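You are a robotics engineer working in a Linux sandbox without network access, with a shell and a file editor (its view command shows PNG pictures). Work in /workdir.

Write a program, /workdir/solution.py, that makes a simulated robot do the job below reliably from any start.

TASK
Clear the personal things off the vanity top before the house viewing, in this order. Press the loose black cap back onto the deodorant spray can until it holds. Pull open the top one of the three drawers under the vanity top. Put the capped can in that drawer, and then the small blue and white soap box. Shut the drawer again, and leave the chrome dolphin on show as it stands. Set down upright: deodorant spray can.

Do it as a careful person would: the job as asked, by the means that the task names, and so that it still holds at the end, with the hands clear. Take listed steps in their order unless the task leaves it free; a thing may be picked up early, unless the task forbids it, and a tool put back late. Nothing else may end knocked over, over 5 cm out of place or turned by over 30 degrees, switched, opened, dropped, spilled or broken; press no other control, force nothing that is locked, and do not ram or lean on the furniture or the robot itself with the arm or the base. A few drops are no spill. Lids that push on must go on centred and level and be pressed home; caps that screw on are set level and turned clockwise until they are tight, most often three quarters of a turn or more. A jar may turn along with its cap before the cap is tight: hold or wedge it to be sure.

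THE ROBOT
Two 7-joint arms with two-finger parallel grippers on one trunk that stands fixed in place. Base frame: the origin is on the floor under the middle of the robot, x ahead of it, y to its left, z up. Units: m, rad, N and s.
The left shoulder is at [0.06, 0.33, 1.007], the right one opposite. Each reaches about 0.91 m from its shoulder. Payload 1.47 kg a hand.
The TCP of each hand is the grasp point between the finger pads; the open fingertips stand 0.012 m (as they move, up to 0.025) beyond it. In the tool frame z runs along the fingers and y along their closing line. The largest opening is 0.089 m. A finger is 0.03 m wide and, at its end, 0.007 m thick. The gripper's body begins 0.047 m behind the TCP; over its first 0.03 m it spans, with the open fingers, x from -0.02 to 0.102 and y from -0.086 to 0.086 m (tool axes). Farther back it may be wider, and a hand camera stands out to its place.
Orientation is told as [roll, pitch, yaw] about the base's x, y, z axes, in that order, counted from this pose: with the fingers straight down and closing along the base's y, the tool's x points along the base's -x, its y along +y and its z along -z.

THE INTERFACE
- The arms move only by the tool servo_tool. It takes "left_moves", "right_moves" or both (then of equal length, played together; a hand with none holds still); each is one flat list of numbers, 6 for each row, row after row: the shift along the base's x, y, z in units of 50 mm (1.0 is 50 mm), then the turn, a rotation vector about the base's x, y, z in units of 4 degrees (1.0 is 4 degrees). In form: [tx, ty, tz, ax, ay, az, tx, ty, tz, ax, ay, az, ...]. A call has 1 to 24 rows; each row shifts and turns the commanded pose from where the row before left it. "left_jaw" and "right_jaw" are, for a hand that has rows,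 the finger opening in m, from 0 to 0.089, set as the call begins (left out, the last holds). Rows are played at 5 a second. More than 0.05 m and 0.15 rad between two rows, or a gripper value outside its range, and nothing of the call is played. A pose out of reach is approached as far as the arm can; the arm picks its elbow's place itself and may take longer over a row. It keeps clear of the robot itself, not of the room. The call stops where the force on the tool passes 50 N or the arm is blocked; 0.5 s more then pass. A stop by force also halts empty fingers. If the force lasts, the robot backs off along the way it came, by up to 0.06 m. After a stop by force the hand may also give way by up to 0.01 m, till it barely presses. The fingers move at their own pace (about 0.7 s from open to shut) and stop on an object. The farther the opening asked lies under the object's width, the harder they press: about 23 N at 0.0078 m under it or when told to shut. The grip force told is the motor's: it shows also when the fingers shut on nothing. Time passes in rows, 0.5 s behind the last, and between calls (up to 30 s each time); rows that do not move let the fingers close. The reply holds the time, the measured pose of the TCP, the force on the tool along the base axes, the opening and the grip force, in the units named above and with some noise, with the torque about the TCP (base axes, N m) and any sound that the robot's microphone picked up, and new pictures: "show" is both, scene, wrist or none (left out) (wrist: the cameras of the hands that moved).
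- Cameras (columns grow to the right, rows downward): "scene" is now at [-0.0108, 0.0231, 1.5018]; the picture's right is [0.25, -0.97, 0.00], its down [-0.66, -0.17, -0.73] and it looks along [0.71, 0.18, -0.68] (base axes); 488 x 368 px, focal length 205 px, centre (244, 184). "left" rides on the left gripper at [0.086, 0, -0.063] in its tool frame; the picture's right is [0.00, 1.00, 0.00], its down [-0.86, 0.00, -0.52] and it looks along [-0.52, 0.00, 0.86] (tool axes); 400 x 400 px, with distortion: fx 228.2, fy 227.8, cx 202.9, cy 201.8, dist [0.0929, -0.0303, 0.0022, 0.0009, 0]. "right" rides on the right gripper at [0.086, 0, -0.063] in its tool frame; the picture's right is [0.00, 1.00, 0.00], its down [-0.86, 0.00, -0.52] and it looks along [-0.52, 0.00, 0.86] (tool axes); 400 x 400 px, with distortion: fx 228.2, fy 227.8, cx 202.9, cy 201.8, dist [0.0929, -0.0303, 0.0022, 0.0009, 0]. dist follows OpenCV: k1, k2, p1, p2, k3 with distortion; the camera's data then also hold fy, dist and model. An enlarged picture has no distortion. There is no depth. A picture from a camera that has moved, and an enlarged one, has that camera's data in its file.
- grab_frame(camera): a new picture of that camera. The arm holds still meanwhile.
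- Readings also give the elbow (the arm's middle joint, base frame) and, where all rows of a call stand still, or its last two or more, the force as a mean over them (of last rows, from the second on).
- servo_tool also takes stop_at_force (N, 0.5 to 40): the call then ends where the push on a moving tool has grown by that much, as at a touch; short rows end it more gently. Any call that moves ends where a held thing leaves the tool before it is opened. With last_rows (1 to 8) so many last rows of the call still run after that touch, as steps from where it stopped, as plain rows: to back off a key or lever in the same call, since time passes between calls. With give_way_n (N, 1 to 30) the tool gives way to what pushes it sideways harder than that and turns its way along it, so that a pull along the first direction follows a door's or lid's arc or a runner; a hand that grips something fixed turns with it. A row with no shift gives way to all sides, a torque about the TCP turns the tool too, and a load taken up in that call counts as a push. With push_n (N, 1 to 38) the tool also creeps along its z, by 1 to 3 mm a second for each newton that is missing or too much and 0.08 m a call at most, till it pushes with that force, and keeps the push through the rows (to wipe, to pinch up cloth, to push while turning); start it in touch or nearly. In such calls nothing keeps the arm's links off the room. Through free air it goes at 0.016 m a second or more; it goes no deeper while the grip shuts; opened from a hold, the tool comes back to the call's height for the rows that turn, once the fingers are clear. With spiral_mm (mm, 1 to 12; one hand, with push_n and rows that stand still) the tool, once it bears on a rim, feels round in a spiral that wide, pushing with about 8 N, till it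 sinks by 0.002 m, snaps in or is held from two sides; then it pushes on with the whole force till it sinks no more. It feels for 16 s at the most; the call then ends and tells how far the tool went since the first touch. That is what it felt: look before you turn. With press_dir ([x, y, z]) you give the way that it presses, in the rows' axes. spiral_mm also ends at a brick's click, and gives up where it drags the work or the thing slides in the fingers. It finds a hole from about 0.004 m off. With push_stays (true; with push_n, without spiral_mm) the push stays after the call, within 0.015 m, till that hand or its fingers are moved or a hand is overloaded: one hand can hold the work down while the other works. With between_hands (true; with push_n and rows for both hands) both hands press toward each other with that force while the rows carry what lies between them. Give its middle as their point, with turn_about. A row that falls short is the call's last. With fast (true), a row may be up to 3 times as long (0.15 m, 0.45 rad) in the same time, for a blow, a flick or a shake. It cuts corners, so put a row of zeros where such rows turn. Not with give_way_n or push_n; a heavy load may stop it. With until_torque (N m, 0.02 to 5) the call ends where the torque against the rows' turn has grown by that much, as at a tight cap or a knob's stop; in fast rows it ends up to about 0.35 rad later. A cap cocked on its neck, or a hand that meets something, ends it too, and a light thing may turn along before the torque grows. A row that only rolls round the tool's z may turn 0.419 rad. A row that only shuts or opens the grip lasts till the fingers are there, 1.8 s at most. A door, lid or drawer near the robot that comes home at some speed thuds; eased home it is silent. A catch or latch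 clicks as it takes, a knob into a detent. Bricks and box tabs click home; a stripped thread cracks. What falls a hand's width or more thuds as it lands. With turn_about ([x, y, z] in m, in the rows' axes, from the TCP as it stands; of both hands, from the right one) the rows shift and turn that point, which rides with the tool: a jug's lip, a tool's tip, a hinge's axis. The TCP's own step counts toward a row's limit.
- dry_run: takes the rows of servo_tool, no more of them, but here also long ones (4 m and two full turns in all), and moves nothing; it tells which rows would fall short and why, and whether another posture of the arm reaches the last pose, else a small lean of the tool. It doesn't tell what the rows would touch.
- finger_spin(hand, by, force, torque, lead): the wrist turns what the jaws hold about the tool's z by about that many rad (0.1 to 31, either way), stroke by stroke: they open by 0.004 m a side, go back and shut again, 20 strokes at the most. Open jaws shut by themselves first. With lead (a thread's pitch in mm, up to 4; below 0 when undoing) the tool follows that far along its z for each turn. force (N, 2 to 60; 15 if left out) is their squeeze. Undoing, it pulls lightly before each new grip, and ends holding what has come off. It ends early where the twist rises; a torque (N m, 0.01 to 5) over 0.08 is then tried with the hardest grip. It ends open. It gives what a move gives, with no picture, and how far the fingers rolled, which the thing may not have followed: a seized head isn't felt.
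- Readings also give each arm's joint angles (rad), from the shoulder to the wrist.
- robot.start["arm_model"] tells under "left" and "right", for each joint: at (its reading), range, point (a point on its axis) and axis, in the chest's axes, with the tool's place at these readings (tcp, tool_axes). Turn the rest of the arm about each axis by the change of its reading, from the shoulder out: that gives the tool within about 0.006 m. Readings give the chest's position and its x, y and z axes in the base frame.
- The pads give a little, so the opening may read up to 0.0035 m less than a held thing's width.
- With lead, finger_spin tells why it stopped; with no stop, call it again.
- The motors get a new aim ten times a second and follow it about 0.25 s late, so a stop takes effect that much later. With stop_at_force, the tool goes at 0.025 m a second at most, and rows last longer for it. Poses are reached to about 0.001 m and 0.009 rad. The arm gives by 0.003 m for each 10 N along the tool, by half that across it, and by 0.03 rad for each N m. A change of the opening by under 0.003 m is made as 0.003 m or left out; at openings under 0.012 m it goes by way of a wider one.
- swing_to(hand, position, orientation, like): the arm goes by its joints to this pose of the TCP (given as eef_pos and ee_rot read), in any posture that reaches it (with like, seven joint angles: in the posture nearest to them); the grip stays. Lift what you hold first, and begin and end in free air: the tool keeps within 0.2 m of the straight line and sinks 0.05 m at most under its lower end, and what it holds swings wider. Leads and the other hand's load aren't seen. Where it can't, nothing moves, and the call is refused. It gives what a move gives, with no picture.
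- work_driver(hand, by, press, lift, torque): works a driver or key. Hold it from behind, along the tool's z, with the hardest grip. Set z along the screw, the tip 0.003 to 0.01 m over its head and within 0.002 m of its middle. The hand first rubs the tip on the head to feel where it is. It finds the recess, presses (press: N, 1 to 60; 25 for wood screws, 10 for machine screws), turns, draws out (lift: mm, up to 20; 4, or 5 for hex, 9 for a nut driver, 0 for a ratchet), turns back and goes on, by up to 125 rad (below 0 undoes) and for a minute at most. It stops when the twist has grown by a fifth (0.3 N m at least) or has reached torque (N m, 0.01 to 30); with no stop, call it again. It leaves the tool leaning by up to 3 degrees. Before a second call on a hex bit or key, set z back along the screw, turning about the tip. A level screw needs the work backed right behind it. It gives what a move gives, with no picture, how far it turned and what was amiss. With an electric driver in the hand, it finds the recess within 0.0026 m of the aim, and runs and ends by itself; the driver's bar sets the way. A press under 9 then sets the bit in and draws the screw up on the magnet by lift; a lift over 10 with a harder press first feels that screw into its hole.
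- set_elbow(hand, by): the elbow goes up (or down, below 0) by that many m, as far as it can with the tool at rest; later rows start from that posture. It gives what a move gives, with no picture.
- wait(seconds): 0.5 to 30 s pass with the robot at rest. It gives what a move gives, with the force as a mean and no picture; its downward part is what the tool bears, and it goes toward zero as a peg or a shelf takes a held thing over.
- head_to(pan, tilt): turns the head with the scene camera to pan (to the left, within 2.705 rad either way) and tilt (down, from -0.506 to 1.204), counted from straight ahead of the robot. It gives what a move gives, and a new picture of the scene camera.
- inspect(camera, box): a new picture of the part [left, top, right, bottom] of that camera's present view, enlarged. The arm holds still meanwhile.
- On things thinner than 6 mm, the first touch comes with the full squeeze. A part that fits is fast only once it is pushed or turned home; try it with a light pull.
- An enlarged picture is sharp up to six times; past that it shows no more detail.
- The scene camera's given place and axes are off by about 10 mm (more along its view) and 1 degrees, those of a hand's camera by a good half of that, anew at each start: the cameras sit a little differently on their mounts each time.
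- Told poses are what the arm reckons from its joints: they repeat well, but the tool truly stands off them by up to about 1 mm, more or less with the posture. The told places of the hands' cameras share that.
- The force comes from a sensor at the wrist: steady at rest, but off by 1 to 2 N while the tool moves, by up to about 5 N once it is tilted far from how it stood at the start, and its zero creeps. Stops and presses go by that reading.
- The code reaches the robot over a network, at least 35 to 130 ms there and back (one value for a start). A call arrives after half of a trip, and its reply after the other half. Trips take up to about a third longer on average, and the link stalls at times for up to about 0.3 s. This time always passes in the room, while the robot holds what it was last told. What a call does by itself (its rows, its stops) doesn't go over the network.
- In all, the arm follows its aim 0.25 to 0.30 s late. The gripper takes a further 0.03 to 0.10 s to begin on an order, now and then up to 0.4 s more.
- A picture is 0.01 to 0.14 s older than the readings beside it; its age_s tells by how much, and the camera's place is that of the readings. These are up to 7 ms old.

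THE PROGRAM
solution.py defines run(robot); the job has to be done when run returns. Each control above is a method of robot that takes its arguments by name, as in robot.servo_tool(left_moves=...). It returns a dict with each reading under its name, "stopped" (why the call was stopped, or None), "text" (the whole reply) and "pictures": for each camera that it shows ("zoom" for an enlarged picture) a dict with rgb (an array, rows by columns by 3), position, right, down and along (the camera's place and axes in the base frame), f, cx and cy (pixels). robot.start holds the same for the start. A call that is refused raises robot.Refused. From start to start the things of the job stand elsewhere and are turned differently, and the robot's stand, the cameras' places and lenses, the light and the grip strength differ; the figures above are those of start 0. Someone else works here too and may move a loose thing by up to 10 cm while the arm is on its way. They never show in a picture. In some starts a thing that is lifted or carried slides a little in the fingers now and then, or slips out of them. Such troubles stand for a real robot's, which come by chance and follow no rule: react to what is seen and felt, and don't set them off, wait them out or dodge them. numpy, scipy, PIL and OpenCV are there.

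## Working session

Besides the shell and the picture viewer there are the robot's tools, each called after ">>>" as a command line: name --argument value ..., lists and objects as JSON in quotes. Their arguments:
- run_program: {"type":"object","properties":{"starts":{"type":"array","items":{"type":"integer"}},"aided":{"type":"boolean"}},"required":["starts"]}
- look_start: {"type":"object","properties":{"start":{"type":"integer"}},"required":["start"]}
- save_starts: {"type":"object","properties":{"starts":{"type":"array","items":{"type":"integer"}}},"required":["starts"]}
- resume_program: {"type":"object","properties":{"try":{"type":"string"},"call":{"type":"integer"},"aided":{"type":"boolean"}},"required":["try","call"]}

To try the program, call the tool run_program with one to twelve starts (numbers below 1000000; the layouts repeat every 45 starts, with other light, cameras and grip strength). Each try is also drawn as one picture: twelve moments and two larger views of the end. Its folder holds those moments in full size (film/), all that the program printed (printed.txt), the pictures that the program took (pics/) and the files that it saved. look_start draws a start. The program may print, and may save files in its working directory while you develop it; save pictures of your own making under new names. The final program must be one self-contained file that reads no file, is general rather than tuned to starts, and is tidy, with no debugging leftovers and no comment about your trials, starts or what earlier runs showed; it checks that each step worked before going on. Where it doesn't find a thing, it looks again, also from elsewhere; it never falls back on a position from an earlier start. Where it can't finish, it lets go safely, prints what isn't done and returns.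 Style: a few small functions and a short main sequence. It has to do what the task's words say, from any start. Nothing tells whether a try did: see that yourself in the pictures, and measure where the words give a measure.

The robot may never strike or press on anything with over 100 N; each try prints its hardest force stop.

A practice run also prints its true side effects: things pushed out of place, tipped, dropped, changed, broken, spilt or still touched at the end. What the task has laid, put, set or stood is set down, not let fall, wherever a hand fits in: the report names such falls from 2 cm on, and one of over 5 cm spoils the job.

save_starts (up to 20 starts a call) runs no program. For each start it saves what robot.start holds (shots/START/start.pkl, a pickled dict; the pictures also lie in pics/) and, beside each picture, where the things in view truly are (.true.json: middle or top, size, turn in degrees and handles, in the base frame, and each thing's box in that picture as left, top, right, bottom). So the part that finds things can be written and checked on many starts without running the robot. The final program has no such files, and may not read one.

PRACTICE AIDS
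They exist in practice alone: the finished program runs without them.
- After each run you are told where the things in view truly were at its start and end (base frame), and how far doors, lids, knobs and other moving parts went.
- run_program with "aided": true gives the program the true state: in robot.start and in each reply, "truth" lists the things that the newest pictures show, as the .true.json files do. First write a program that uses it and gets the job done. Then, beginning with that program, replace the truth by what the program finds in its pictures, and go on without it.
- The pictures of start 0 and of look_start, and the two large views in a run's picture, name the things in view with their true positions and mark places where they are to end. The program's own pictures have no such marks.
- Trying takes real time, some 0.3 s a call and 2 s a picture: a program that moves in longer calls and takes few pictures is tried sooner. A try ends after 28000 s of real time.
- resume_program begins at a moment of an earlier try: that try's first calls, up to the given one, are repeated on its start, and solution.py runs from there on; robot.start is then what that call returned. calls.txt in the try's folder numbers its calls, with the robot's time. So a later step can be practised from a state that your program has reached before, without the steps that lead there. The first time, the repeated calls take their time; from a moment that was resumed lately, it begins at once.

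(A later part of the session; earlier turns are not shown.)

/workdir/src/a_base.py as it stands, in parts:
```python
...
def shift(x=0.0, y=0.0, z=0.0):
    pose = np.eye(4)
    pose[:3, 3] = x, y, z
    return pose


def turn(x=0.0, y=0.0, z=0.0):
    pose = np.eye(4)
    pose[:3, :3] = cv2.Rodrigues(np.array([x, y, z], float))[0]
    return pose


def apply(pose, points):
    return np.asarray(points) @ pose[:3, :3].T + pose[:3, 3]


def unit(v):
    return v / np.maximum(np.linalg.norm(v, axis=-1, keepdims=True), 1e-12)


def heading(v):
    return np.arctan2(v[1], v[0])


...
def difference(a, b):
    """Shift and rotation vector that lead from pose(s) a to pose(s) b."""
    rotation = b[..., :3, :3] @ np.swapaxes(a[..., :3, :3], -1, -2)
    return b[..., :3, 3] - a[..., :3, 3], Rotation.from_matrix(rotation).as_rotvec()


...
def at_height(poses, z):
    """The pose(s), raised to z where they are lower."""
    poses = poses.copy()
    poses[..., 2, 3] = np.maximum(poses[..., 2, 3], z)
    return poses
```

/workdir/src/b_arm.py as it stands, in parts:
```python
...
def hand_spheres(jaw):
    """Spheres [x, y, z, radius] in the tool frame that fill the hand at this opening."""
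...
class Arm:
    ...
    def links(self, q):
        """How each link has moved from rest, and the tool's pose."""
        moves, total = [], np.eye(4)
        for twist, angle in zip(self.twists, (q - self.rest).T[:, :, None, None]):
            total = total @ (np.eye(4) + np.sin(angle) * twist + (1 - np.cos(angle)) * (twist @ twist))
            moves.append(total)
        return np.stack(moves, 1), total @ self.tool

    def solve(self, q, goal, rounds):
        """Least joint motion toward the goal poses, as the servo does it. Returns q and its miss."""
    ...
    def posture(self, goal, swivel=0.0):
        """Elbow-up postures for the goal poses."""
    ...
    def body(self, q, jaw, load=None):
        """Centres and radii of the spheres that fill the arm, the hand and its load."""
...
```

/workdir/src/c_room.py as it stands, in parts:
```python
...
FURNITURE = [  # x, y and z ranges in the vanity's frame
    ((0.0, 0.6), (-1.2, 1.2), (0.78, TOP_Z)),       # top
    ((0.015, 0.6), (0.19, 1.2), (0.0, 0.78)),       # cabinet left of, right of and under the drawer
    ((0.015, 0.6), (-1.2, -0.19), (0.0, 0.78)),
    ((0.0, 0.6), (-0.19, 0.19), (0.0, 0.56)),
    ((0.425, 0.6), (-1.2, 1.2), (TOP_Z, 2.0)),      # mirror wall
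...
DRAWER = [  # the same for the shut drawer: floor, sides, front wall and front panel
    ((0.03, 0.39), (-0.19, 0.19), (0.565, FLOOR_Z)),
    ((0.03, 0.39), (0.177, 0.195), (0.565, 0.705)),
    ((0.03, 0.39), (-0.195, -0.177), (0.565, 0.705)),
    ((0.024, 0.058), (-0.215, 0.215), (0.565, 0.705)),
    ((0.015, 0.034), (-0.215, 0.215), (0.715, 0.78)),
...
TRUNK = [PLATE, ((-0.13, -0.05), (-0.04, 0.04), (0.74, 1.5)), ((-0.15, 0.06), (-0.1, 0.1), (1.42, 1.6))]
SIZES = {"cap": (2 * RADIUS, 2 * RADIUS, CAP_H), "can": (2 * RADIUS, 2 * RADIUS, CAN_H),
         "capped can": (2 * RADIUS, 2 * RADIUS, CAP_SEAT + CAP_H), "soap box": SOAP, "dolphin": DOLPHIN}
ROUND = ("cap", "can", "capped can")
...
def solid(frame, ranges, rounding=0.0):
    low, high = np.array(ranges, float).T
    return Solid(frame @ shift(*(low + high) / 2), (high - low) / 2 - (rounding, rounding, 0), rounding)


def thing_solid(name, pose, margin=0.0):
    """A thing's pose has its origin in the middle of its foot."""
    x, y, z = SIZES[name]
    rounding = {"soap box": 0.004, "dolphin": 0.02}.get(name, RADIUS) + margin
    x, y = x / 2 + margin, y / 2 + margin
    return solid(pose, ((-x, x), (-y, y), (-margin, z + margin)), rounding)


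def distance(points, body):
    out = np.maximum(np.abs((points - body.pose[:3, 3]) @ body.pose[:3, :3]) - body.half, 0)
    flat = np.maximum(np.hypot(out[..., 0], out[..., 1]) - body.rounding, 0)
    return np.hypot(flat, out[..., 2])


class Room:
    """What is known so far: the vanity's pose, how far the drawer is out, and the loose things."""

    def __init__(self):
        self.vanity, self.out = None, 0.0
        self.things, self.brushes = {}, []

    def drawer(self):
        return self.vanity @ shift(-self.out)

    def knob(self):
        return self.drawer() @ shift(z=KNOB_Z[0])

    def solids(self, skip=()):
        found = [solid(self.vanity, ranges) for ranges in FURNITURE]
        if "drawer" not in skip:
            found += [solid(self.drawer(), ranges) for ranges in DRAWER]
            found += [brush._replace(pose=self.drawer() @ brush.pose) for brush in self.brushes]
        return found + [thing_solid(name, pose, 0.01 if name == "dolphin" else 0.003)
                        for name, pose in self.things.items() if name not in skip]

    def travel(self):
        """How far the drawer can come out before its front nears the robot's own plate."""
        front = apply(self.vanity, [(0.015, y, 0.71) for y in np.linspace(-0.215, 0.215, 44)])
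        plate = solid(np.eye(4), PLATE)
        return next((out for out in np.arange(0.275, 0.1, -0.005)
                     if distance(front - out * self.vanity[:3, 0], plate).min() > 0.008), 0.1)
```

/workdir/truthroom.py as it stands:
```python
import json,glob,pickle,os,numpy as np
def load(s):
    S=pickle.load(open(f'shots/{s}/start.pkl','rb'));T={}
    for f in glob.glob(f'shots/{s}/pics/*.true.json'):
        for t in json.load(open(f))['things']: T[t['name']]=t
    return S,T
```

View /workdir/v/a.png

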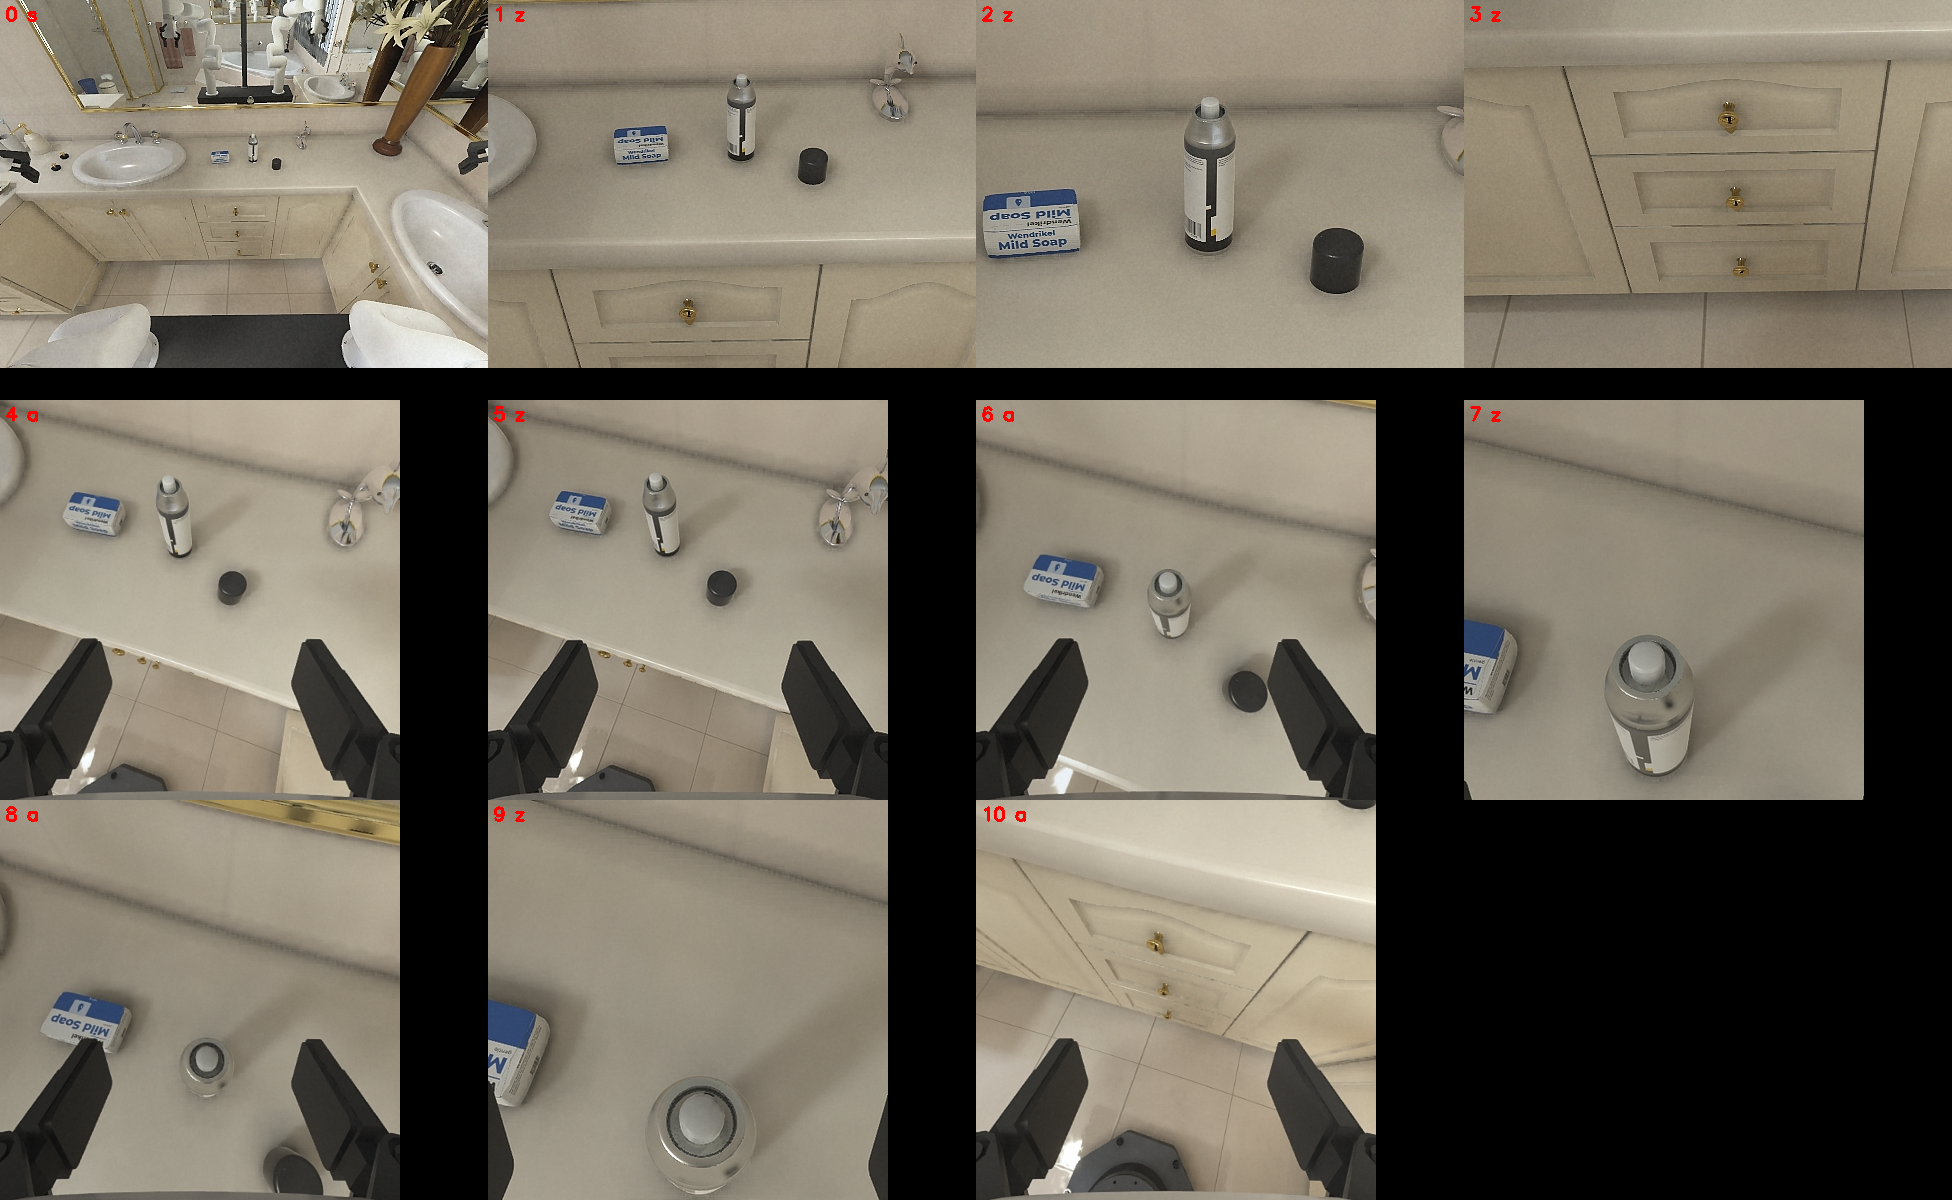

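```bash
cd /workdir && python - <<'EOF'
s=open('src/c_room.py').read()
s=s.replace('''    def solids(self, skip=()):
        found = [solid(self.vanity, ranges) for ranges in FURNITURE]
        if "drawer" not in skip:
            found += [solid(self.drawer(), ranges) for ranges in DRAWER]
            found += [brush._replace(pose=self.drawer() @ brush.pose) for brush in self.brushes]
        return found + [thing_solid(name, pose, 0.01 if name == "dolphin" else 0.003)
                        for name, pose in self.things.items() if name not in skip]
''','''    def slide_to(self, out):
        """Move the drawer, and with it the things inside."""
        along = shift(*(self.out - out) * self.vanity[:3, 0])
        self.things = {name: along @ pose if in_drawer(pose) else pose for name, pose in self.things.items()}
        self.out = out

    def loose(self, skip=()):
        return [brush._replace(pose=self.drawer() @ brush.pose) for brush in self.brushes] + [
            thing_solid(name, pose, 0.01 if name == "dolphin" else 0.003)
            for name, pose in self.things.items() if name not in skip]

    def solids(self, skip=()):
        drawer = [] if "drawer" in skip else [solid(self.drawer(), ranges) for ranges in DRAWER]
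        return [solid(self.vanity, ranges) for ranges in FURNITURE] + drawer + self.loose(skip)
''')
s=s.replace('''class Room:''','''def upright(pose):
    return pose[2, 2] > 0.95


def in_drawer(pose):
    return pose[2, 3] < TOP_Z - 0.05


class Room:''')
open('src/c_room.py','w').write(s)
EOF
cat > src/d_plan.py <<'EOF'
# ---------------------------------------------------------------- planning

FREE_Z = 1.12                                    # the tool swings freely above this height
LOOK_BACK = 0.13                                 # first look at a thing from this far behind its grip
TILTS = np.array([-0.9, -0.6, -0.3, 0.0, 0.25, 0.5, 0.7, 0.9, 1.1, 1.3])
TURNS = np.array([turn(z=a) for a in np.arange(24) * np.pi / 12])
RELEASE = {"cap": 0.07, "can": 0.07, "capped can": 0.07, "soap box": 0.076}
FINGERTIP = shift(0.015, 0, -0.025)              # from the lower corner of the shut fingers to the TCP

Plan = namedtuple("Plan", "cost hand posture poses")


def cheapest(plans):
    return min((plan for plan in plans if plan and np.isfinite(plan.cost)), key=lambda plan: plan.cost,
               default=None)


class Planner:
    """Tries out straight tool paths on the arm model; an infinite cost means it can't be done."""

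    def __init__(self, arms, room):
        self.arms, self.room = arms, room

    def crowding(self, hand, centres, radii, skip, own=0):
        """Grows as spheres come within 3 cm of anything. The first `own` ones may touch the trunk."""
        trunk = [solid(np.eye(4), ranges) for ranges in TRUNK]
        for name, arm in self.arms.items():
            top = 1.08 if name == hand else 1.4
            trunk.append(solid(shift(*arm.shoulder[:2]), ((-0.1, 0.1), (-0.1, 0.1), (0.8, top)), 0.1))
        room = [(distance(centres, body) - radii).min(1) for body in self.room.solids(skip)]
        room = np.array(room + [(distance(centres[:, own:], body) - radii[own:]).min(1) for body in trunk])
        return np.where(room.min(0) < 0.002, np.inf, (np.maximum(1 - room / 0.03, 0) ** 2).sum(0))

    def strain(self, hand, q, jaw, load=None, skip=()):
        """Cost of postures: things close by, joints near their ends and a stretched elbow."""
        arm = self.arms[hand]
        low = np.maximum(arm.limits[:, 0], (-9, -1.3, -9, 0.55, -9, -1.2, -9))
        high = np.minimum(arm.limits[:, 1], (9, 1.75, 9, 2.8, 9, 2.3, 9))
        spare = np.minimum(q - low, high - q)
        cost = (np.maximum(1 - spare / 0.4, 0) ** 2).sum(1) + 0.03 * (q[:, 4] ** 2 + q[:, 5] ** 2 / 4)
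        cost[spare.min(1) < 0.05] = np.inf
        return cost + self.crowding(hand, *arm.body(q, jaw, load), skip, own=4)

    def stand(self, hand, poses, jaw, load=None, skip=()):
        """The best posture for each tool pose, and its cost."""
        arm, local = self.arms[hand], hand_spheres(jaw)
        centres = local[:, :3] @ poses[:, :3, :3].transpose(0, 2, 1) + poses[:, None, :3, 3]
        wrists = poses[:, :3, 3] - 0.247 * poses[:, :3, 2]
        near = np.flatnonzero(np.linalg.norm(wrists - arm.shoulder, axis=1) < 0.72)
        near = near[np.isfinite(self.crowding(hand, centres[near], local[:, 3], skip))] if len(near) else near
        best, costs = np.zeros((len(poses), 7)), np.full(len(poses), np.inf)
        for swivel in (0.0, 0.7, -0.7) if len(near) else ():
            q, miss = arm.posture(poses[near], swivel)
            cost = self.strain(hand, q, jaw, None if load is None else load[near], skip) + 0.2 * abs(swivel)
            better = (miss < 0.001) & (cost < costs[near])
            best[near[better]], costs[near[better]] = q[better], cost[better]
        return best, costs

    def trace(self, hand, q, costs, way, jaw, load=None, skip=()):
        """Follow straight lines through the way's poses. Returns the last postures and worst costs."""
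        arm, q, costs = self.arms[hand], q.copy(), costs.copy()
        for goal in way:
            live = np.flatnonzero(np.isfinite(costs))
            if not len(live):
                break
            first = arm.links(q[live])[1]
            offset, rotation = difference(first, goal[live])
            steps = int(1 + max(np.linalg.norm(offset, axis=1).max() / 0.02,
                                np.linalg.norm(rotation, axis=1).max() / 0.12))
            for part in np.arange(1, steps + 1) / steps:
                pose = first.copy()
                pose[:, :3, :3] = Rotation.from_rotvec(part * rotation).as_matrix() @ first[:, :3, :3]
                pose[:, :3, 3] += part * offset
                moved, miss = arm.solve(q[live], pose, 2)
                cost = self.strain(hand, moved, jaw, None if load is None else load[live], skip)
                cost[(miss > 0.002) | (np.abs(moved - q[live]).max(1) > 0.3)] = np.inf
                q[live], costs[live] = moved, np.maximum(costs[live], cost)
                keep = np.isfinite(cost)
                live, first, offset, rotation = live[keep], first[keep], offset[keep], rotation[keep]
                if not len(live):
                    break
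        return q, costs

    def approach(self, hand, poses, back, jaw, skip=()):
        """Postures at the poses and high above `back`, and the cost of coming down from there."""
        q, costs = self.stand(hand, poses, jaw, skip=skip)
        high, costs = self.trace(hand, q, costs, [back, at_height(back, FREE_Z)], jaw, skip=skip)
        return q, high, costs

    def view(self, point, back, azimuth, tilt, hands=HANDS):
        """A pose that points the hand at a place from this far back, about from the given direction."""
        swerves = np.array([(a, t) for a in np.arange(-1.2, 1.3, 0.2) for t in np.arange(-0.2, 0.5, 0.1)])
        poses = np.array([aim(point, azimuth + a, tilt + t) @ shift(z=-back) for a, t in swerves])
        plans = []
        for hand in hands:
            _, high, costs = self.approach(hand, poses, poses, OPEN)
            costs += swerves ** 2 @ (2, 8)
            k = np.argmin(costs)
            plans.append(Plan(costs[k], hand, high[k], dict(back=poses[k])))
        return cheapest(plans)

    def carry(self, name, goals, goal_costs, onto=None):
        """The cheapest way for one hand to take a thing and set it down at one of the goal poses."""
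        holds, kinds, picks = grips(name, self.room.things[name])
        loads = np.array([load_spheres(name, hold) for hold in holds])
        return cheapest(self.carry_with(hand, name, holds, loads, kinds, picks, goals, goal_costs, onto)
                        for hand in HANDS)

    def carry_with(self, hand, name, holds, loads, kinds, picks, goals, goal_costs, onto):
        jaw, skip = RELEASE[name], (name, onto)
        backs = picks @ shift(z=-LOOK_BACK)
        q_pick, q_high, pick_costs = self.approach(hand, picks, backs, OPEN, (name,))
        pick_costs += 0.6 * (lean(picks) - 0.4) ** 2
        usable = np.unique(kinds[np.isfinite(pick_costs)])
        if not len(usable):
            return None
        place_kinds = np.repeat(usable, len(goals))
        places = (goals[None] @ holds[usable, None]).reshape(-1, 4, 4)
        q_place, place_costs = self.stand(hand, places, jaw, loads[place_kinds], skip)
        leaves = places @ shift(z=-0.07)
        leaves[in_drawer(places.T.swapaxes(0, 1))] = places[in_drawer(places.T.swapaxes(0, 1))]
        _, place_costs = self.trace(hand, q_place, place_costs, [leaves, at_height(leaves, 1.0)], jaw, skip=skip)
        place_costs += np.tile(goal_costs, len(usable)) + np.where(bool(onto) & (lean(places) < -0.35), np.inf, 0)
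        i, j = np.nonzero((kinds[:, None] == place_kinds) & np.isfinite(pick_costs[:, None] + place_costs))
        costs = pick_costs[i] + place_costs[j] + 0.1 * np.abs(q_pick[i] - q_place[j]).sum(1)
        order = np.argsort(costs)[:600]
        for chunk in np.array_split(order, len(order) // 100 + 1) if len(order) else ():
            a, b = i[chunk], j[chunk]
            for rise in (0.18,) if onto else (0.025, 0.07, 0.2):
                z = np.maximum(TOP_Z + rise + places[b, 2, 3] - goals[b % len(goals), 2, 3], picks[a, 2, 3] + 0.025)
                lift, over = at_height(picks[a], z), at_height(places[b], z)
                near = stand_off(over) if onto else over
                load, start = loads[kinds[a]], np.zeros(len(a))
                q, cost = self.trace(hand, q_pick[a], start, [lift, near, over], jaw, load, (name,))
                q, cost = self.trace(hand, q, cost, [places[b]], jaw, load, skip)
                q, cost = self.trace(hand, q, cost, [leaves[b], at_height(leaves[b], FREE_Z)], jaw, skip=skip)
                k = np.argmin(cost + costs[chunk])
                if np.isfinite(cost[k]):
                    poses = dict(back=backs[a[k]], pick=picks[a[k]], lift=lift[k], near=near[k], over=over[k],
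                                 place=places[b[k]], leave=leaves[b[k]], goal=goals[b[k] % len(goals)])
                    return Plan(cost[k] + costs[chunk[k]] + 2 * rise, hand, q_high[a[k]], poses)
        return None

    def drag(self, name, offsets, offset_costs):
        """The cheapest way to lay a fingertip on top of a thing and draw it along by one of the offsets."""
        top = summit(name, self.room.things[name])
        touches = np.array([aim(top, a, tilt) @ FINGERTIP
                            for a in np.arange(24) * np.pi / 12 for tilt in (0.5, 0.8, 1.0, 1.15, 1.3)])
        backs = shift(z=0.04) @ touches @ shift(z=-0.07)
        plans = []
        for hand in HANDS:
            q, high, costs = self.approach(hand, touches, backs, 0.0, (name,))
            for k in np.argsort(costs)[:3]:
                ends = np.array([shift(*offset) @ touches[k] for offset in offsets])
                load = load_spheres(name, np.linalg.inv(self.room.things[name]) @ touches[k])
                many = [np.repeat(value[None], len(ends), 0) for value in (q[k], costs[k], load)]
                _, cost = self.trace(hand, many[0], many[1], [ends, at_height(ends, FREE_Z)], 0.0, many[2], (name,))
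                m = np.argmin(cost + offset_costs)
                plans.append(Plan(cost[m] + offset_costs[m], hand, high[k],
                                  dict(back=backs[k], touch=touches[k], end=ends[m])))
        return cheapest(plans)

    def slide(self, target):
        """The grip, on the knob or on the rim of its front, that takes the drawer nearest to the target."""
        knob = [turn(x=roll) @ aim((-0.004, 0, 0), np.pi, tilt)
                for roll in np.arange(-1.2, 1.3, 0.2) for tilt in (-0.6, -0.75, -0.95)]
        rim = [aim((0.0245, y, 0.088), azimuth, tilt) for y in (-0.1, -0.05, 0, 0.05, 0.1)
               for azimuth in (np.pi / 2, -np.pi / 2) for tilt in (-0.4, 0, 0.4)]
        return cheapest(self.slide_with(hand, np.array(holds), aside, target)
                        for hand in HANDS for holds, aside in ((knob, -0.012), (rim, 0.0)))

    def slide_with(self, hand, holds, aside, target):
        room, was = self.room, self.room.out
        grip, away = room.knob() @ holds, shift(aside) @ holds @ shift(z=-0.05)
        back = room.knob() @ shift(1.5 * aside) @ away @ shift(z=-0.02)
        q, high, costs = self.stand(hand, grip, 0.06, skip=("drawer",))[0], None, np.zeros(len(holds))
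        q, high, costs = self.approach(hand, grip, back, 0.06)
        stages = []
        for out in np.linspace(was, target, int(2 + abs(target - was) / 0.02))[1:]:
            room.slide_to(out)
            q, costs = self.trace(hand, q, costs, [room.knob() @ holds], 0.04, skip=("drawer",))
            stages.append((out, q, costs))
        plan = None
        for out, q, costs in reversed(stages):
            room.slide_to(out)
            leave = room.knob() @ away
            costs = self.trace(hand, q, costs, [leave, at_height(leave, FREE_Z)], 0.06)[1]
            k = np.argmin(costs)
            if np.isfinite(costs[k]):
                plan = Plan(costs[k] + 100 * abs(target - out), hand, high[k],
                            dict(back=back[k], grip=grip[k], end=room.knob() @ holds[k], leave=leave[k]))
                break
        room.slide_to(was)
        return plan


def lean(tools):
    """How far the fingers lean from straight down; positive with the camera on top."""
    return np.arctan2(tools[..., 2, 0], -tools[..., 2, 2])


def stand_off(tools):
    """The poses, drawn back level so that the camera sees past a held cap what lay under it."""
    back = unit(tools[..., :3, 0] * (1, 1, 0)) * (0.05 + 0.055 * np.maximum(lean(tools), 0))[..., None]
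    tools = tools.copy()
    tools[..., :3, 3] -= back
    return tools


def summit(name, pose):
    """The middle of a thing's top."""
    size = np.array(SIZES[name])
    return apply(pose, (0, 0, size[2] / 2)) + (0, 0, size[np.argmax(np.abs(pose[2, :3]))] / 2)


def grips(name, pose):
    """Tool poses relative to the thing, and for each way to take it the number of one and its pose."""
    size, top = np.array(SIZES[name]), summit(name, pose)
    if name in ROUND and abs(pose[2, 2]) > 0.7:
        depth = 0.01 if name == "cap" else 0.03 if name == "capped can" else 0.037
        holds = np.linalg.inv(pose) @ np.array([aim(top - (0, 0, depth), 0, tilt) for tilt in TILTS])
        picks = (pose @ TURNS)[None] @ holds[:, None]
        return holds, np.repeat(np.arange(len(holds)), len(TURNS)), picks.reshape(-1, 4, 4)
    point = apply(pose, (0, 0, size[2] / 2))
    point[2] += max(0.029 - (top - point)[2], 0)
    level = [k for k in range(3) if abs(pose[2, k]) < 0.7]
    long = 2 if name in ROUND else max(level, key=lambda k: size[k])
    picks = np.array([aim(point, heading(way * pose[:3, long]), tilt) for way in (1, -1) for tilt in TILTS])
    return np.linalg.inv(pose) @ picks, np.arange(len(picks)), picks


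def load_spheres(name, hold):
    """Spheres in the tool frame that fill a held thing, but for the foot that it is set down on."""
    x, y, z = SIZES[name]
    if name == "soap box":
        spheres = [(a * (x / 2 - 0.01), b * (y / 2 - 0.01), 0.02, 0.013) for a in (-1, 0, 1) for b in (-1, 1)]
    else:
        spheres = [(0, 0, h, RADIUS + 0.001) for h in np.linspace(0.032, max(z - 0.02, 0.032), 5)]
    spheres = np.array(spheres)
    return np.column_stack([apply(np.linalg.inv(hold), spheres[:, :3]), spheres[:, 3]])


def free_spots(name, feet, others):
    """Upright poses at the feet, turned all ways, and how far each stays from the other solids."""
    goals = (np.array(feet)[:, None] @ TURNS[None]).reshape(-1, 4, 4)
    x, y, _ = SIZES[name]
    rim = TURNS[:, :3, 0] * RADIUS if name in ROUND else [(a * x / 2, b * y / 2, 0)
                                                          for a in (-1, 0, 1) for b in (-1, 0, 1)]
    rims = (np.array(rim) + (0, 0, 0.01)) @ goals[:, :3, :3].transpose(0, 2, 1) + goals[:, None, :3, 3]
    spare = np.min([np.ones(len(goals))] + [distance(rims, body).min(1) for body in others], 0)
    return goals[spare > 0.008], spare[spare > 0.008]


def drawer_spots(room, name):
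    """Poses on the free part of the drawer's floor, and costs that keep its widest gap for the soap."""
    others = [solid(room.drawer(), ranges) for ranges in DRAWER[1:]] + room.loose((name,))
    feet = [room.drawer() @ shift(x, y, FLOOR_Z) for x in np.arange(0.1, max(room.out - 0.03, 0.121), 0.02)
            for y in np.arange(-0.135, 0.14, 0.03)]
    goals, spare = free_spots(name, feet, others)
    costs = np.maximum(1 - spare / 0.03, 0) ** 2
    if name != "soap box":
        gaps, widths = free_spots("soap box", feet, others)
        for widest in gaps[np.argsort(widths)[-1:]]:
            costs += 25 * np.maximum(0.2 - np.linalg.norm(goals[:, :3, 3] - widest[:3, 3], axis=1), 0)
    return goals, costs


def handy_spots(room, name, arms):
    """Free poses on the front of the top, and costs that favour those near a shoulder."""
    feet = [room.vanity @ shift(x, y, TOP_Z) for x in (0.07, 0.13) for y in np.arange(-0.36, 0.2, 0.06)]
    goals, spare = free_spots(name, feet, room.loose((name,)))
    reach = np.min([np.linalg.norm(goals[:, :2, 3] - arm.shoulder[:2], axis=1) for arm in arms.values()], 0)
    far = np.linalg.norm(goals[:, :3, 3] - room.knob()[:3, 3], axis=1)
    return goals, 3 * np.maximum(1 - spare / 0.08, 0) ** 2 + 20 * np.maximum(reach - 0.55, 0) + 2 * far


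EOF
python - <<'EOF'
s=open('/workdir/src/d_plan.py').read()
s=s.replace('''        leaves = places @ shift(z=-0.07)
        leaves[in_drawer(places.T.swapaxes(0, 1))] = places[in_drawer(places.T.swapaxes(0, 1))]
''','''        leaves = places if in_drawer(goals[0]) else places @ shift(z=-0.07)
''').replace('''        q, high, costs = self.stand(hand, grip, 0.06, skip=("drawer",))[0], None, np.zeros(len(holds))
''','')
open('/workdir/src/d_plan.py','w').write(s)
EOF
cat > tplan.py <<'EOF'
import sys,time
exec(''.join(open(f'src/{f}.py').read() for f in('a_base','b_arm','c_room','d_plan')))
from truthroom import *
def desc(p,k='pick'):
    if p is None: return 'NONE'
    return f"{p.hand[0]} c{p.cost:.1f} t{lean(p.poses[k]):+.1f}"
def mk(s):
    S,T=load(s);room=Room();d=T['vanity top drawer']
    room.vanity=shift(*d['handles'][0][:2])@turn(z=heading(-np.array(d['axis'])))
    room.things['cap']=room.vanity@shift(.148,-.21,TOP_Z)
    room.things['can']=shift(*T['deodorant can']['centre'][:2],TOP_Z)
    room.things['soap box']=shift(*T['soap box']['centre'][:2],TOP_Z)@turn(z=np.radians(T['soap box']['yaw']))
    D=json.load(open('dolphins.json')) if os.path.exists('dolphins.json') else {}
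    if str(s) in D: room.things['dolphin']=room.vanity@shift(*D[str(s)],TOP_Z)
    room.brushes=[solid(shift(x,y,FLOOR_Z),((-.087,.087),(-.016,.016),(0,.031))) for x,y in((.204,-.042),(.293,-.126))]
    return room,Planner({h:Arm(S,h) for h in HANDS},room)
def nearer(P,n):
    room=P.room;g,c=handy_spots(room,n,P.arms);p=P.carry(n,g,c)
    if p: room.things[n]=p.poses['goal'];return ' (move '+desc(p)+')'
    if n=='soap box':
        p=P.drag(n,g[::6,:3,3]-room.things[n][:3,3],c[::6])
        if p: room.things[n]=p.poses['end']@np.linalg.inv(p.poses['touch'])@room.things[n];return ' (drag '+desc(p,'touch')+')'
    return ' (stuck)'
def slide(P,tr):
    room=P.room;out=''
    for _ in range(3):
        if abs(room.out-tr)<.012: break
        p=P.slide(tr)
        if not p: return out+' NONE'
        room.slide_to(room.out-(p.poses['end']-p.poses['grip'])[:3,3]@room.vanity[:3,0]);out+=f" {p.hand[0]}{'K' if p.poses['grip'][2,3]<.7 else 'R'}{room.out:.2f}"
    return out
if __name__=='__main__':
  for s in [int(a) for a in sys.argv[1:]] or range(45):
    t=time.time();room,P=mk(s);out=f'{s:2d} '
    out+='v'+desc(P.view(apply(room.vanity,(.2,-.13,TOP_Z)),.5,heading(room.vanity[:3,0]),.6),'back')
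    for _ in range(2):
        p=P.carry('cap',room.things['can']@shift(z=CAP_SEAT)@TURNS,np.zeros(24),'can');out+=' | cap '+desc(p)
        if p: break
        out+=nearer(P,'can')
    del room.things['cap'];room.things['capped can']=room.things.pop('can')
    tr=room.travel();out+=f' | open {tr:.3f}'+slide(P,tr)
    for n in('capped can','soap box'):
      for _ in range(2):
        p=P.carry(n,*drawer_spots(room,n));out+=f' | {n[:4]} '+desc(p)
        if p:
            room.things[n]=p.poses['goal']
            out+=f" {(np.linalg.inv(room.drawer())@room.things[n])[:2,3].round(2)}";break
        if not _: out+=nearer(P,n)
    out+=' | shut'+slide(P,0)
    print(out,f'{time.time()-t:.0f}s',flush=True)
EOF
export OMP_NUM_THREADS=1 OPENBLAS_NUM_THREADS=1; (python tplan.py $(seq 0 2 44) > /tmp/p0.txt 2>&1 & python tplan.py $(seq 1 2 43) > /tmp/p1.txt 2>&1; wait); sort -n /tmp/p0.txt /tmp/p1.txt
```

```text
 0 vr c0.0 t+0.6 | cap r c0.8 t+0.9 | open 0.275 rK0.28 | capp r c2.0 t+0.7 [ 0.12 -0.11] | soap NONE (drag l c3.4 t+0.8) | soap l c2.5 t+0.5 [0.18 0.04] | shut lR0.12 rK-0.00 9s
 1 vr c0.0 t+0.6 | cap r c0.9 t+0.9 | open 0.275 rK0.28 | capp r c1.6 t+0.2 [ 0.14 -0.11] | soap l c2.5 t+0.7 [0.16 0.1 ] | shut lR0.12 rK-0.00 14s
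 2 vr c0.0 t+0.6 | cap r c0.8 t+0.7 | open 0.275 rK0.22 lR0.28 | capp r c1.7 t+0.5 [ 0.14 -0.11] | soap NONE (drag l c2.4 t+1.0) | soap l c1.6 t-0.0 [0.2  0.07] | shut lR0.12 rK0.00 15s
 3 vr c0.0 t+0.6 | cap r c0.6 t+0.5 | open 0.275 lK0.24 lR0.28 | capp r c1.7 t+0.5 [ 0.14 -0.11] | soap NONE (drag l c2.5 t+1.1) | soap r c1.6 t-0.0 [0.18 0.07] | shut lR0.12 rK0.00 16s
 4 vr c0.0 t+0.6 | cap l c0.7 t+0.7 | open 0.275 rK0.18 lR0.28 | capp l c1.9 t+0.5 [ 0.14 -0.11] | soap l c1.6 t-0.0 [0.16 0.07] | shut rR0.12 rK0.00 12s
 5 vr c0.0 t+0.6 | cap r c0.5 t+0.2 | open 0.275 rK0.18 lR0.28 | capp l c1.7 t+0.5 [ 0.14 -0.11] | soap l c1.7 t+0.2 [0.16 0.07] | shut rR0.12 rK0.00 17s
 6 vr c0.0 t+0.6 | cap r c0.7 t+0.7 | open 0.275 lK0.24 lR0.28 | capp l c1.8 t+0.7 [ 0.12 -0.11] | soap l c2.0 t+0.5 [0.16 0.07] | shut lR0.12 rK0.00 12s
 7 vr c0.0 t+0.6 | cap l c0.8 t+0.9 | open 0.275 rK0.22 lR0.28 | capp l c1.8 t+0.7 [ 0.14 -0.11] | soap r c3.5 t+0.7 [0.2  0.04] | shut lR0.12 rK0.00 8s
 8 vr c0.0 t+0.6 | cap l c1.1 t+1.1 | open 0.275 lK0.28 | capp r c2.2 t+0.9 [ 0.14 -0.11] | soap l c2.3 t+0.5 [0.14 0.07] | shut lK0.00 6s
 9 vr c0.0 t+0.6 | cap r c0.6 t+0.2 | open 0.275 rK0.18 lR0.28 | capp r c1.7 t+0.2 [ 0.14 -0.11] | soap l c2.2 t+0.5 [0.18 0.07] | shut rR0.12 rK0.00 15s
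10 vr c0.0 t+0.6 | cap l c0.7 t+0.7 | open 0.275 rK0.18 lR0.28 | capp l c1.9 t+0.7 [ 0.12 -0.11] | soap r c1.5 t+0.2 [0.18 0.07] | shut rR0.12 rK0.00 13s
11 vr c0.0 t+0.6 | cap r c0.6 t+0.5 | open 0.275 lK0.24 lR0.28 | capp r c1.7 t+0.5 [ 0.14 -0.11] | soap NONE (drag r c2.4 t+1.1) | soap l c1.6 t-0.0 [0.18 0.07] | shut lR0.12 rK0.00 12s
12 vr c0.0 t+0.6 | cap l c0.6 t+0.7 | open 0.275 rK0.18 lR0.28 | capp l c1.9 t+0.5 [ 0.14 -0.11] | soap l c1.9 t+0.5 [0.18 0.07] | shut rR0.12 rK0.00 10s
13 vr c0.0 t+0.6 | cap r c1.3 t+1.1 | open 0.275 lK0.28 | capp l c1.6 t+0.5 [ 0.12 -0.11] | soap l c1.6 t-0.0 [0.16 0.07] | shut lK0.00 13s
14 vr c0.0 t+0.6 | cap r c0.7 t+0.2 | open 0.200 rK0.20 | capp r c4.0 t+0.9 [ 0.14 -0.1 ] | soap NONE (move r c2.3 t+0.5) | soap NONE | shut lK0.00 7s
15 vr c0.0 t+0.6 | cap r c0.6 t+0.2 | open 0.275 rK0.18 lR0.28 | capp l c1.7 t+0.2 [ 0.14 -0.11] | soap l c2.6 t+0.5 [0.16 0.07] | shut rR0.12 rK0.00 15s
16 vr c0.0 t+0.6 | cap l c0.8 t+0.9 | open 0.275 rK0.22 lR0.28 | capp l c2.1 t+0.9 [ 0.14 -0.11] | soap l c2.8 t+0.7 [0.16 0.1 ] | shut lR0.12 rK0.00 7s
17 vr c0.0 t+0.6 | cap r c0.7 t+0.7 | open 0.275 rK0.18 lR0.28 | capp r c1.7 t+0.5 [ 0.14 -0.11] | soap l c4.4 t+0.7 [0.14 0.04] | shut rR0.12 rK0.00 14s
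18 vr c0.0 t+0.6 | cap r c0.7 t+0.7 | open 0.275 lK0.24 lR0.28 | capp r c1.8 t+0.5 [ 0.14 -0.11] | soap l c1.7 t+0.5 [0.18 0.07] | shut lR0.12 rK0.00 9s
19 vr c0.0 t+0.6 | cap r c0.6 t+0.2 | open 0.275 rK0.18 lR0.28 | capp l c1.7 t+0.2 [ 0.14 -0.11] | soap l c1.6 t-0.0 [0.18 0.07] | shut rR0.12 rK0.00 19s
20 vr c0.0 t+0.6 | cap l c0.7 t+0.7 | open 0.275 rK0.18 lR0.28 | capp l c1.7 t+0.5 [ 0.12 -0.11] | soap r c1.6 t-0.0 [0.18 0.07] | shut rR0.12 rK0.00 14s
21 vr c0.0 t+0.6 | cap r c0.6 t+0.2 | open 0.275 lK0.24 lR0.28 | capp l c1.6 t+0.2 [ 0.14 -0.11] | soap l c3.5 t+0.7 [0.16 0.04] | shut lR0.12 rK0.00 16s
22 vr c0.0 t+0.6 | cap r c1.4 t+1.1 | open 0.275 rK0.18 lR0.28 | capp r c2.2 t+0.9 [ 0.14 -0.11] | soap NONE (drag l c1.5 t+1.0) | soap r c1.6 t-0.0 [0.18 0.07] | shut rR0.12 rK0.00 7s
23 vr c0.0 t+0.6 | cap l c0.7 t+0.9 | open 0.275 lK0.24 lR0.28 | capp l c1.9 t+0.7 [ 0.14 -0.11] | soap l c2.2 t+0.5 [0.18 0.07] | shut lR0.12 rK0.00 10s
24 vr c0.0 t+0.6 | cap l c1.1 t+0.9 | open 0.275 rK0.18 lR0.28 | capp r c1.7 t+0.5 [ 0.14 -0.11] | soap l c1.8 t+0.5 [0.18 0.07] | shut rR0.12 rK0.00 17s
25 vr c0.0 t+0.6 | cap r c0.6 t+0.2 | open 0.275 lK0.24 lR0.28 | capp l c1.6 t+0.2 [ 0.14 -0.11] | soap NONE (drag l c2.4 t+1.0) | soap r c1.6 t-0.0 [0.16 0.07] | shut lR0.12 rK0.00 18s
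26 vr c0.0 t+0.6 | cap r c0.6 t+0.5 | open 0.275 rK0.22 lR0.28 | capp l c1.7 t+0.5 [ 0.14 -0.11] | soap NONE (drag l c2.4 t+1.0) | soap l c1.6 t-0.0 [0.18 0.07] | shut lR0.12 rK0.00 16s
27 vr c0.0 t+0.6 | cap r c0.7 t+0.5 | open 0.275 rK0.28 | capp r c1.7 t+0.5 [ 0.14 -0.11] | soap NONE (drag l c3.4 t+1.1) | soap l c1.6 t+0.5 [0.16 0.07] | shut lR0.12 rK0.00 13s
28 vr c0.1 t+0.5 | cap r c0.7 t+0.5 | open 0.150 lK0.15 | capp NONE (move r c2.0 t+0.2) | capp NONE | soap NONE (move r c2.3 t+0.5) | soap NONE | shut lK0.00 8s
29 vr c0.0 t+0.6 | cap r c2.6 t+1.1 | open 0.275 lK0.24 lR0.28 | capp r c1.7 t+0.5 [ 0.14 -0.11] | soap r c1.6 t+0.2 [0.16 0.07] | shut lR0.12 rK0.00 15s
30 vr c0.0 t+0.6 | cap l c0.8 t+0.9 | open 0.275 rK0.12 rR0.28 | capp r c1.7 t+0.5 [ 0.12 -0.11] | soap r c2.8 t+0.7 [0.2  0.04] | shut rR0.12 NONE 12s
31 vr c0.0 t+0.6 | cap r c0.6 t+0.2 | open 0.275 rK0.18 lR0.28 | capp l c1.7 t+0.5 [ 0.14 -0.11] | soap NONE (move l c2.9 t+0.9) | soap r c1.6 t+0.2 [0.18 0.07] | shut rR0.12 rK0.00 18s
32 vr c0.0 t+0.6 | cap r c0.8 t+0.7 | open 0.275 rK0.18 lR0.28 | capp l c1.7 t+0.2 [ 0.14 -0.11] | soap r c2.1 t+0.5 [0.2  0.07] | shut rR0.12 rK0.00 16s
33 vr c0.0 t+0.6 | cap r c0.6 t+0.5 | open 0.275 lK0.24 lR0.28 | capp l c1.6 t+0.2 [ 0.14 -0.11] | soap NONE (move r c3.7 t+0.9) | soap l c1.6 t+0.5 [0.18 0.07] | shut lR0.12 rK0.00 18s
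34 vr c0.0 t+0.6 | cap r c0.7 t+0.5 | open 0.275 rK0.28 | capp r c1.7 t+0.5 [ 0.14 -0.11] | soap NONE (move r c6.1 t+1.1) | soap l c1.6 t+0.5 [0.16 0.07] | shut lR0.12 rK-0.00 10s
35 vr c0.0 t+0.6 | cap r c0.6 t+0.5 | open 0.275 lK0.24 lR0.28 | capp l c1.7 t+0.5 [ 0.14 -0.11] | soap NONE (drag l c2.4 t+1.0) | soap r c1.6 t+0.2 [0.18 0.07] | shut lR0.12 rK0.00 16s
36 vr c0.0 t+0.6 | cap r c0.6 t+0.5 | open 0.275 lK0.24 lR0.28 | capp l c1.7 t+0.5 [ 0.14 -0.11] | soap l c1.6 t-0.0 [0.18 0.07] | shut lR0.12 rK0.00 13s
37 vr c0.0 t+0.6 | cap r c0.7 t+0.7 | open 0.275 rK0.28 | capp r c1.8 t+0.5 [ 0.14 -0.11] | soap NONE (move r c5.2 t+1.1) | soap l c1.6 t+0.5 [0.18 0.07] | shut lR0.12 rK-0.00 12s
38 vr c0.0 t+0.6 | cap r c0.8 t+0.7 | open 0.275 lK0.24 lR0.28 | capp r c1.7 t+0.5 [ 0.14 -0.11] | soap r c2.8 t+0.5 [0.2  0.04] | shut lR0.12 rK0.00 14s
39 vr c0.0 t+0.6 | cap r c0.7 t+0.5 | open 0.275 rK0.18 lR0.28 | capp r c1.8 t+0.5 [ 0.14 -0.11] | soap l c1.9 t+0.2 [0.16 0.07] | shut rR0.12 rK0.00 10s
40 vr c0.0 t+0.6 | cap r c0.6 t+0.5 | open 0.275 rK0.28 | capp r c1.7 t+0.5 [ 0.14 -0.11] | soap NONE (drag r c3.4 t+1.0) | soap r c1.6 t+0.2 [0.16 0.07] | shut lR0.12 rK-0.00 14s
41 vr c0.0 t+0.6 | cap r c0.6 t+0.5 | open 0.275 lK0.24 lR0.28 | capp l c1.7 t+0.5 [ 0.14 -0.11] | soap l c1.7 t+0.5 [0.18 0.07] | shut lR0.12 rK0.00 14s
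42 vr c0.0 t+0.6 | cap l c0.7 t+0.7 | open 0.275 lK0.28 | capp l c2.0 t+0.5 [ 0.14 -0.11] | soap l c1.7 t-0.0 [0.18 0.07] | shut lK0.00 8s
43 vr c0.0 t+0.6 | cap r c0.7 t+0.7 | open 0.275 rK0.28 | capp l c1.7 t+0.5 [ 0.14 -0.11] | soap l c2.0 t+0.5 [0.16 0.07] | shut lR0.12 rK-0.00 10s
44 vr c0.0 t+0.6 | cap r c0.6 t+0.2 | open 0.250 rK0.25 | capp r c2.5 t-0.6 [ 0.12 -0.1 ] | soap r c2.0 t+0.2 [0.16 0.08] | shut rK0.00 6s
```

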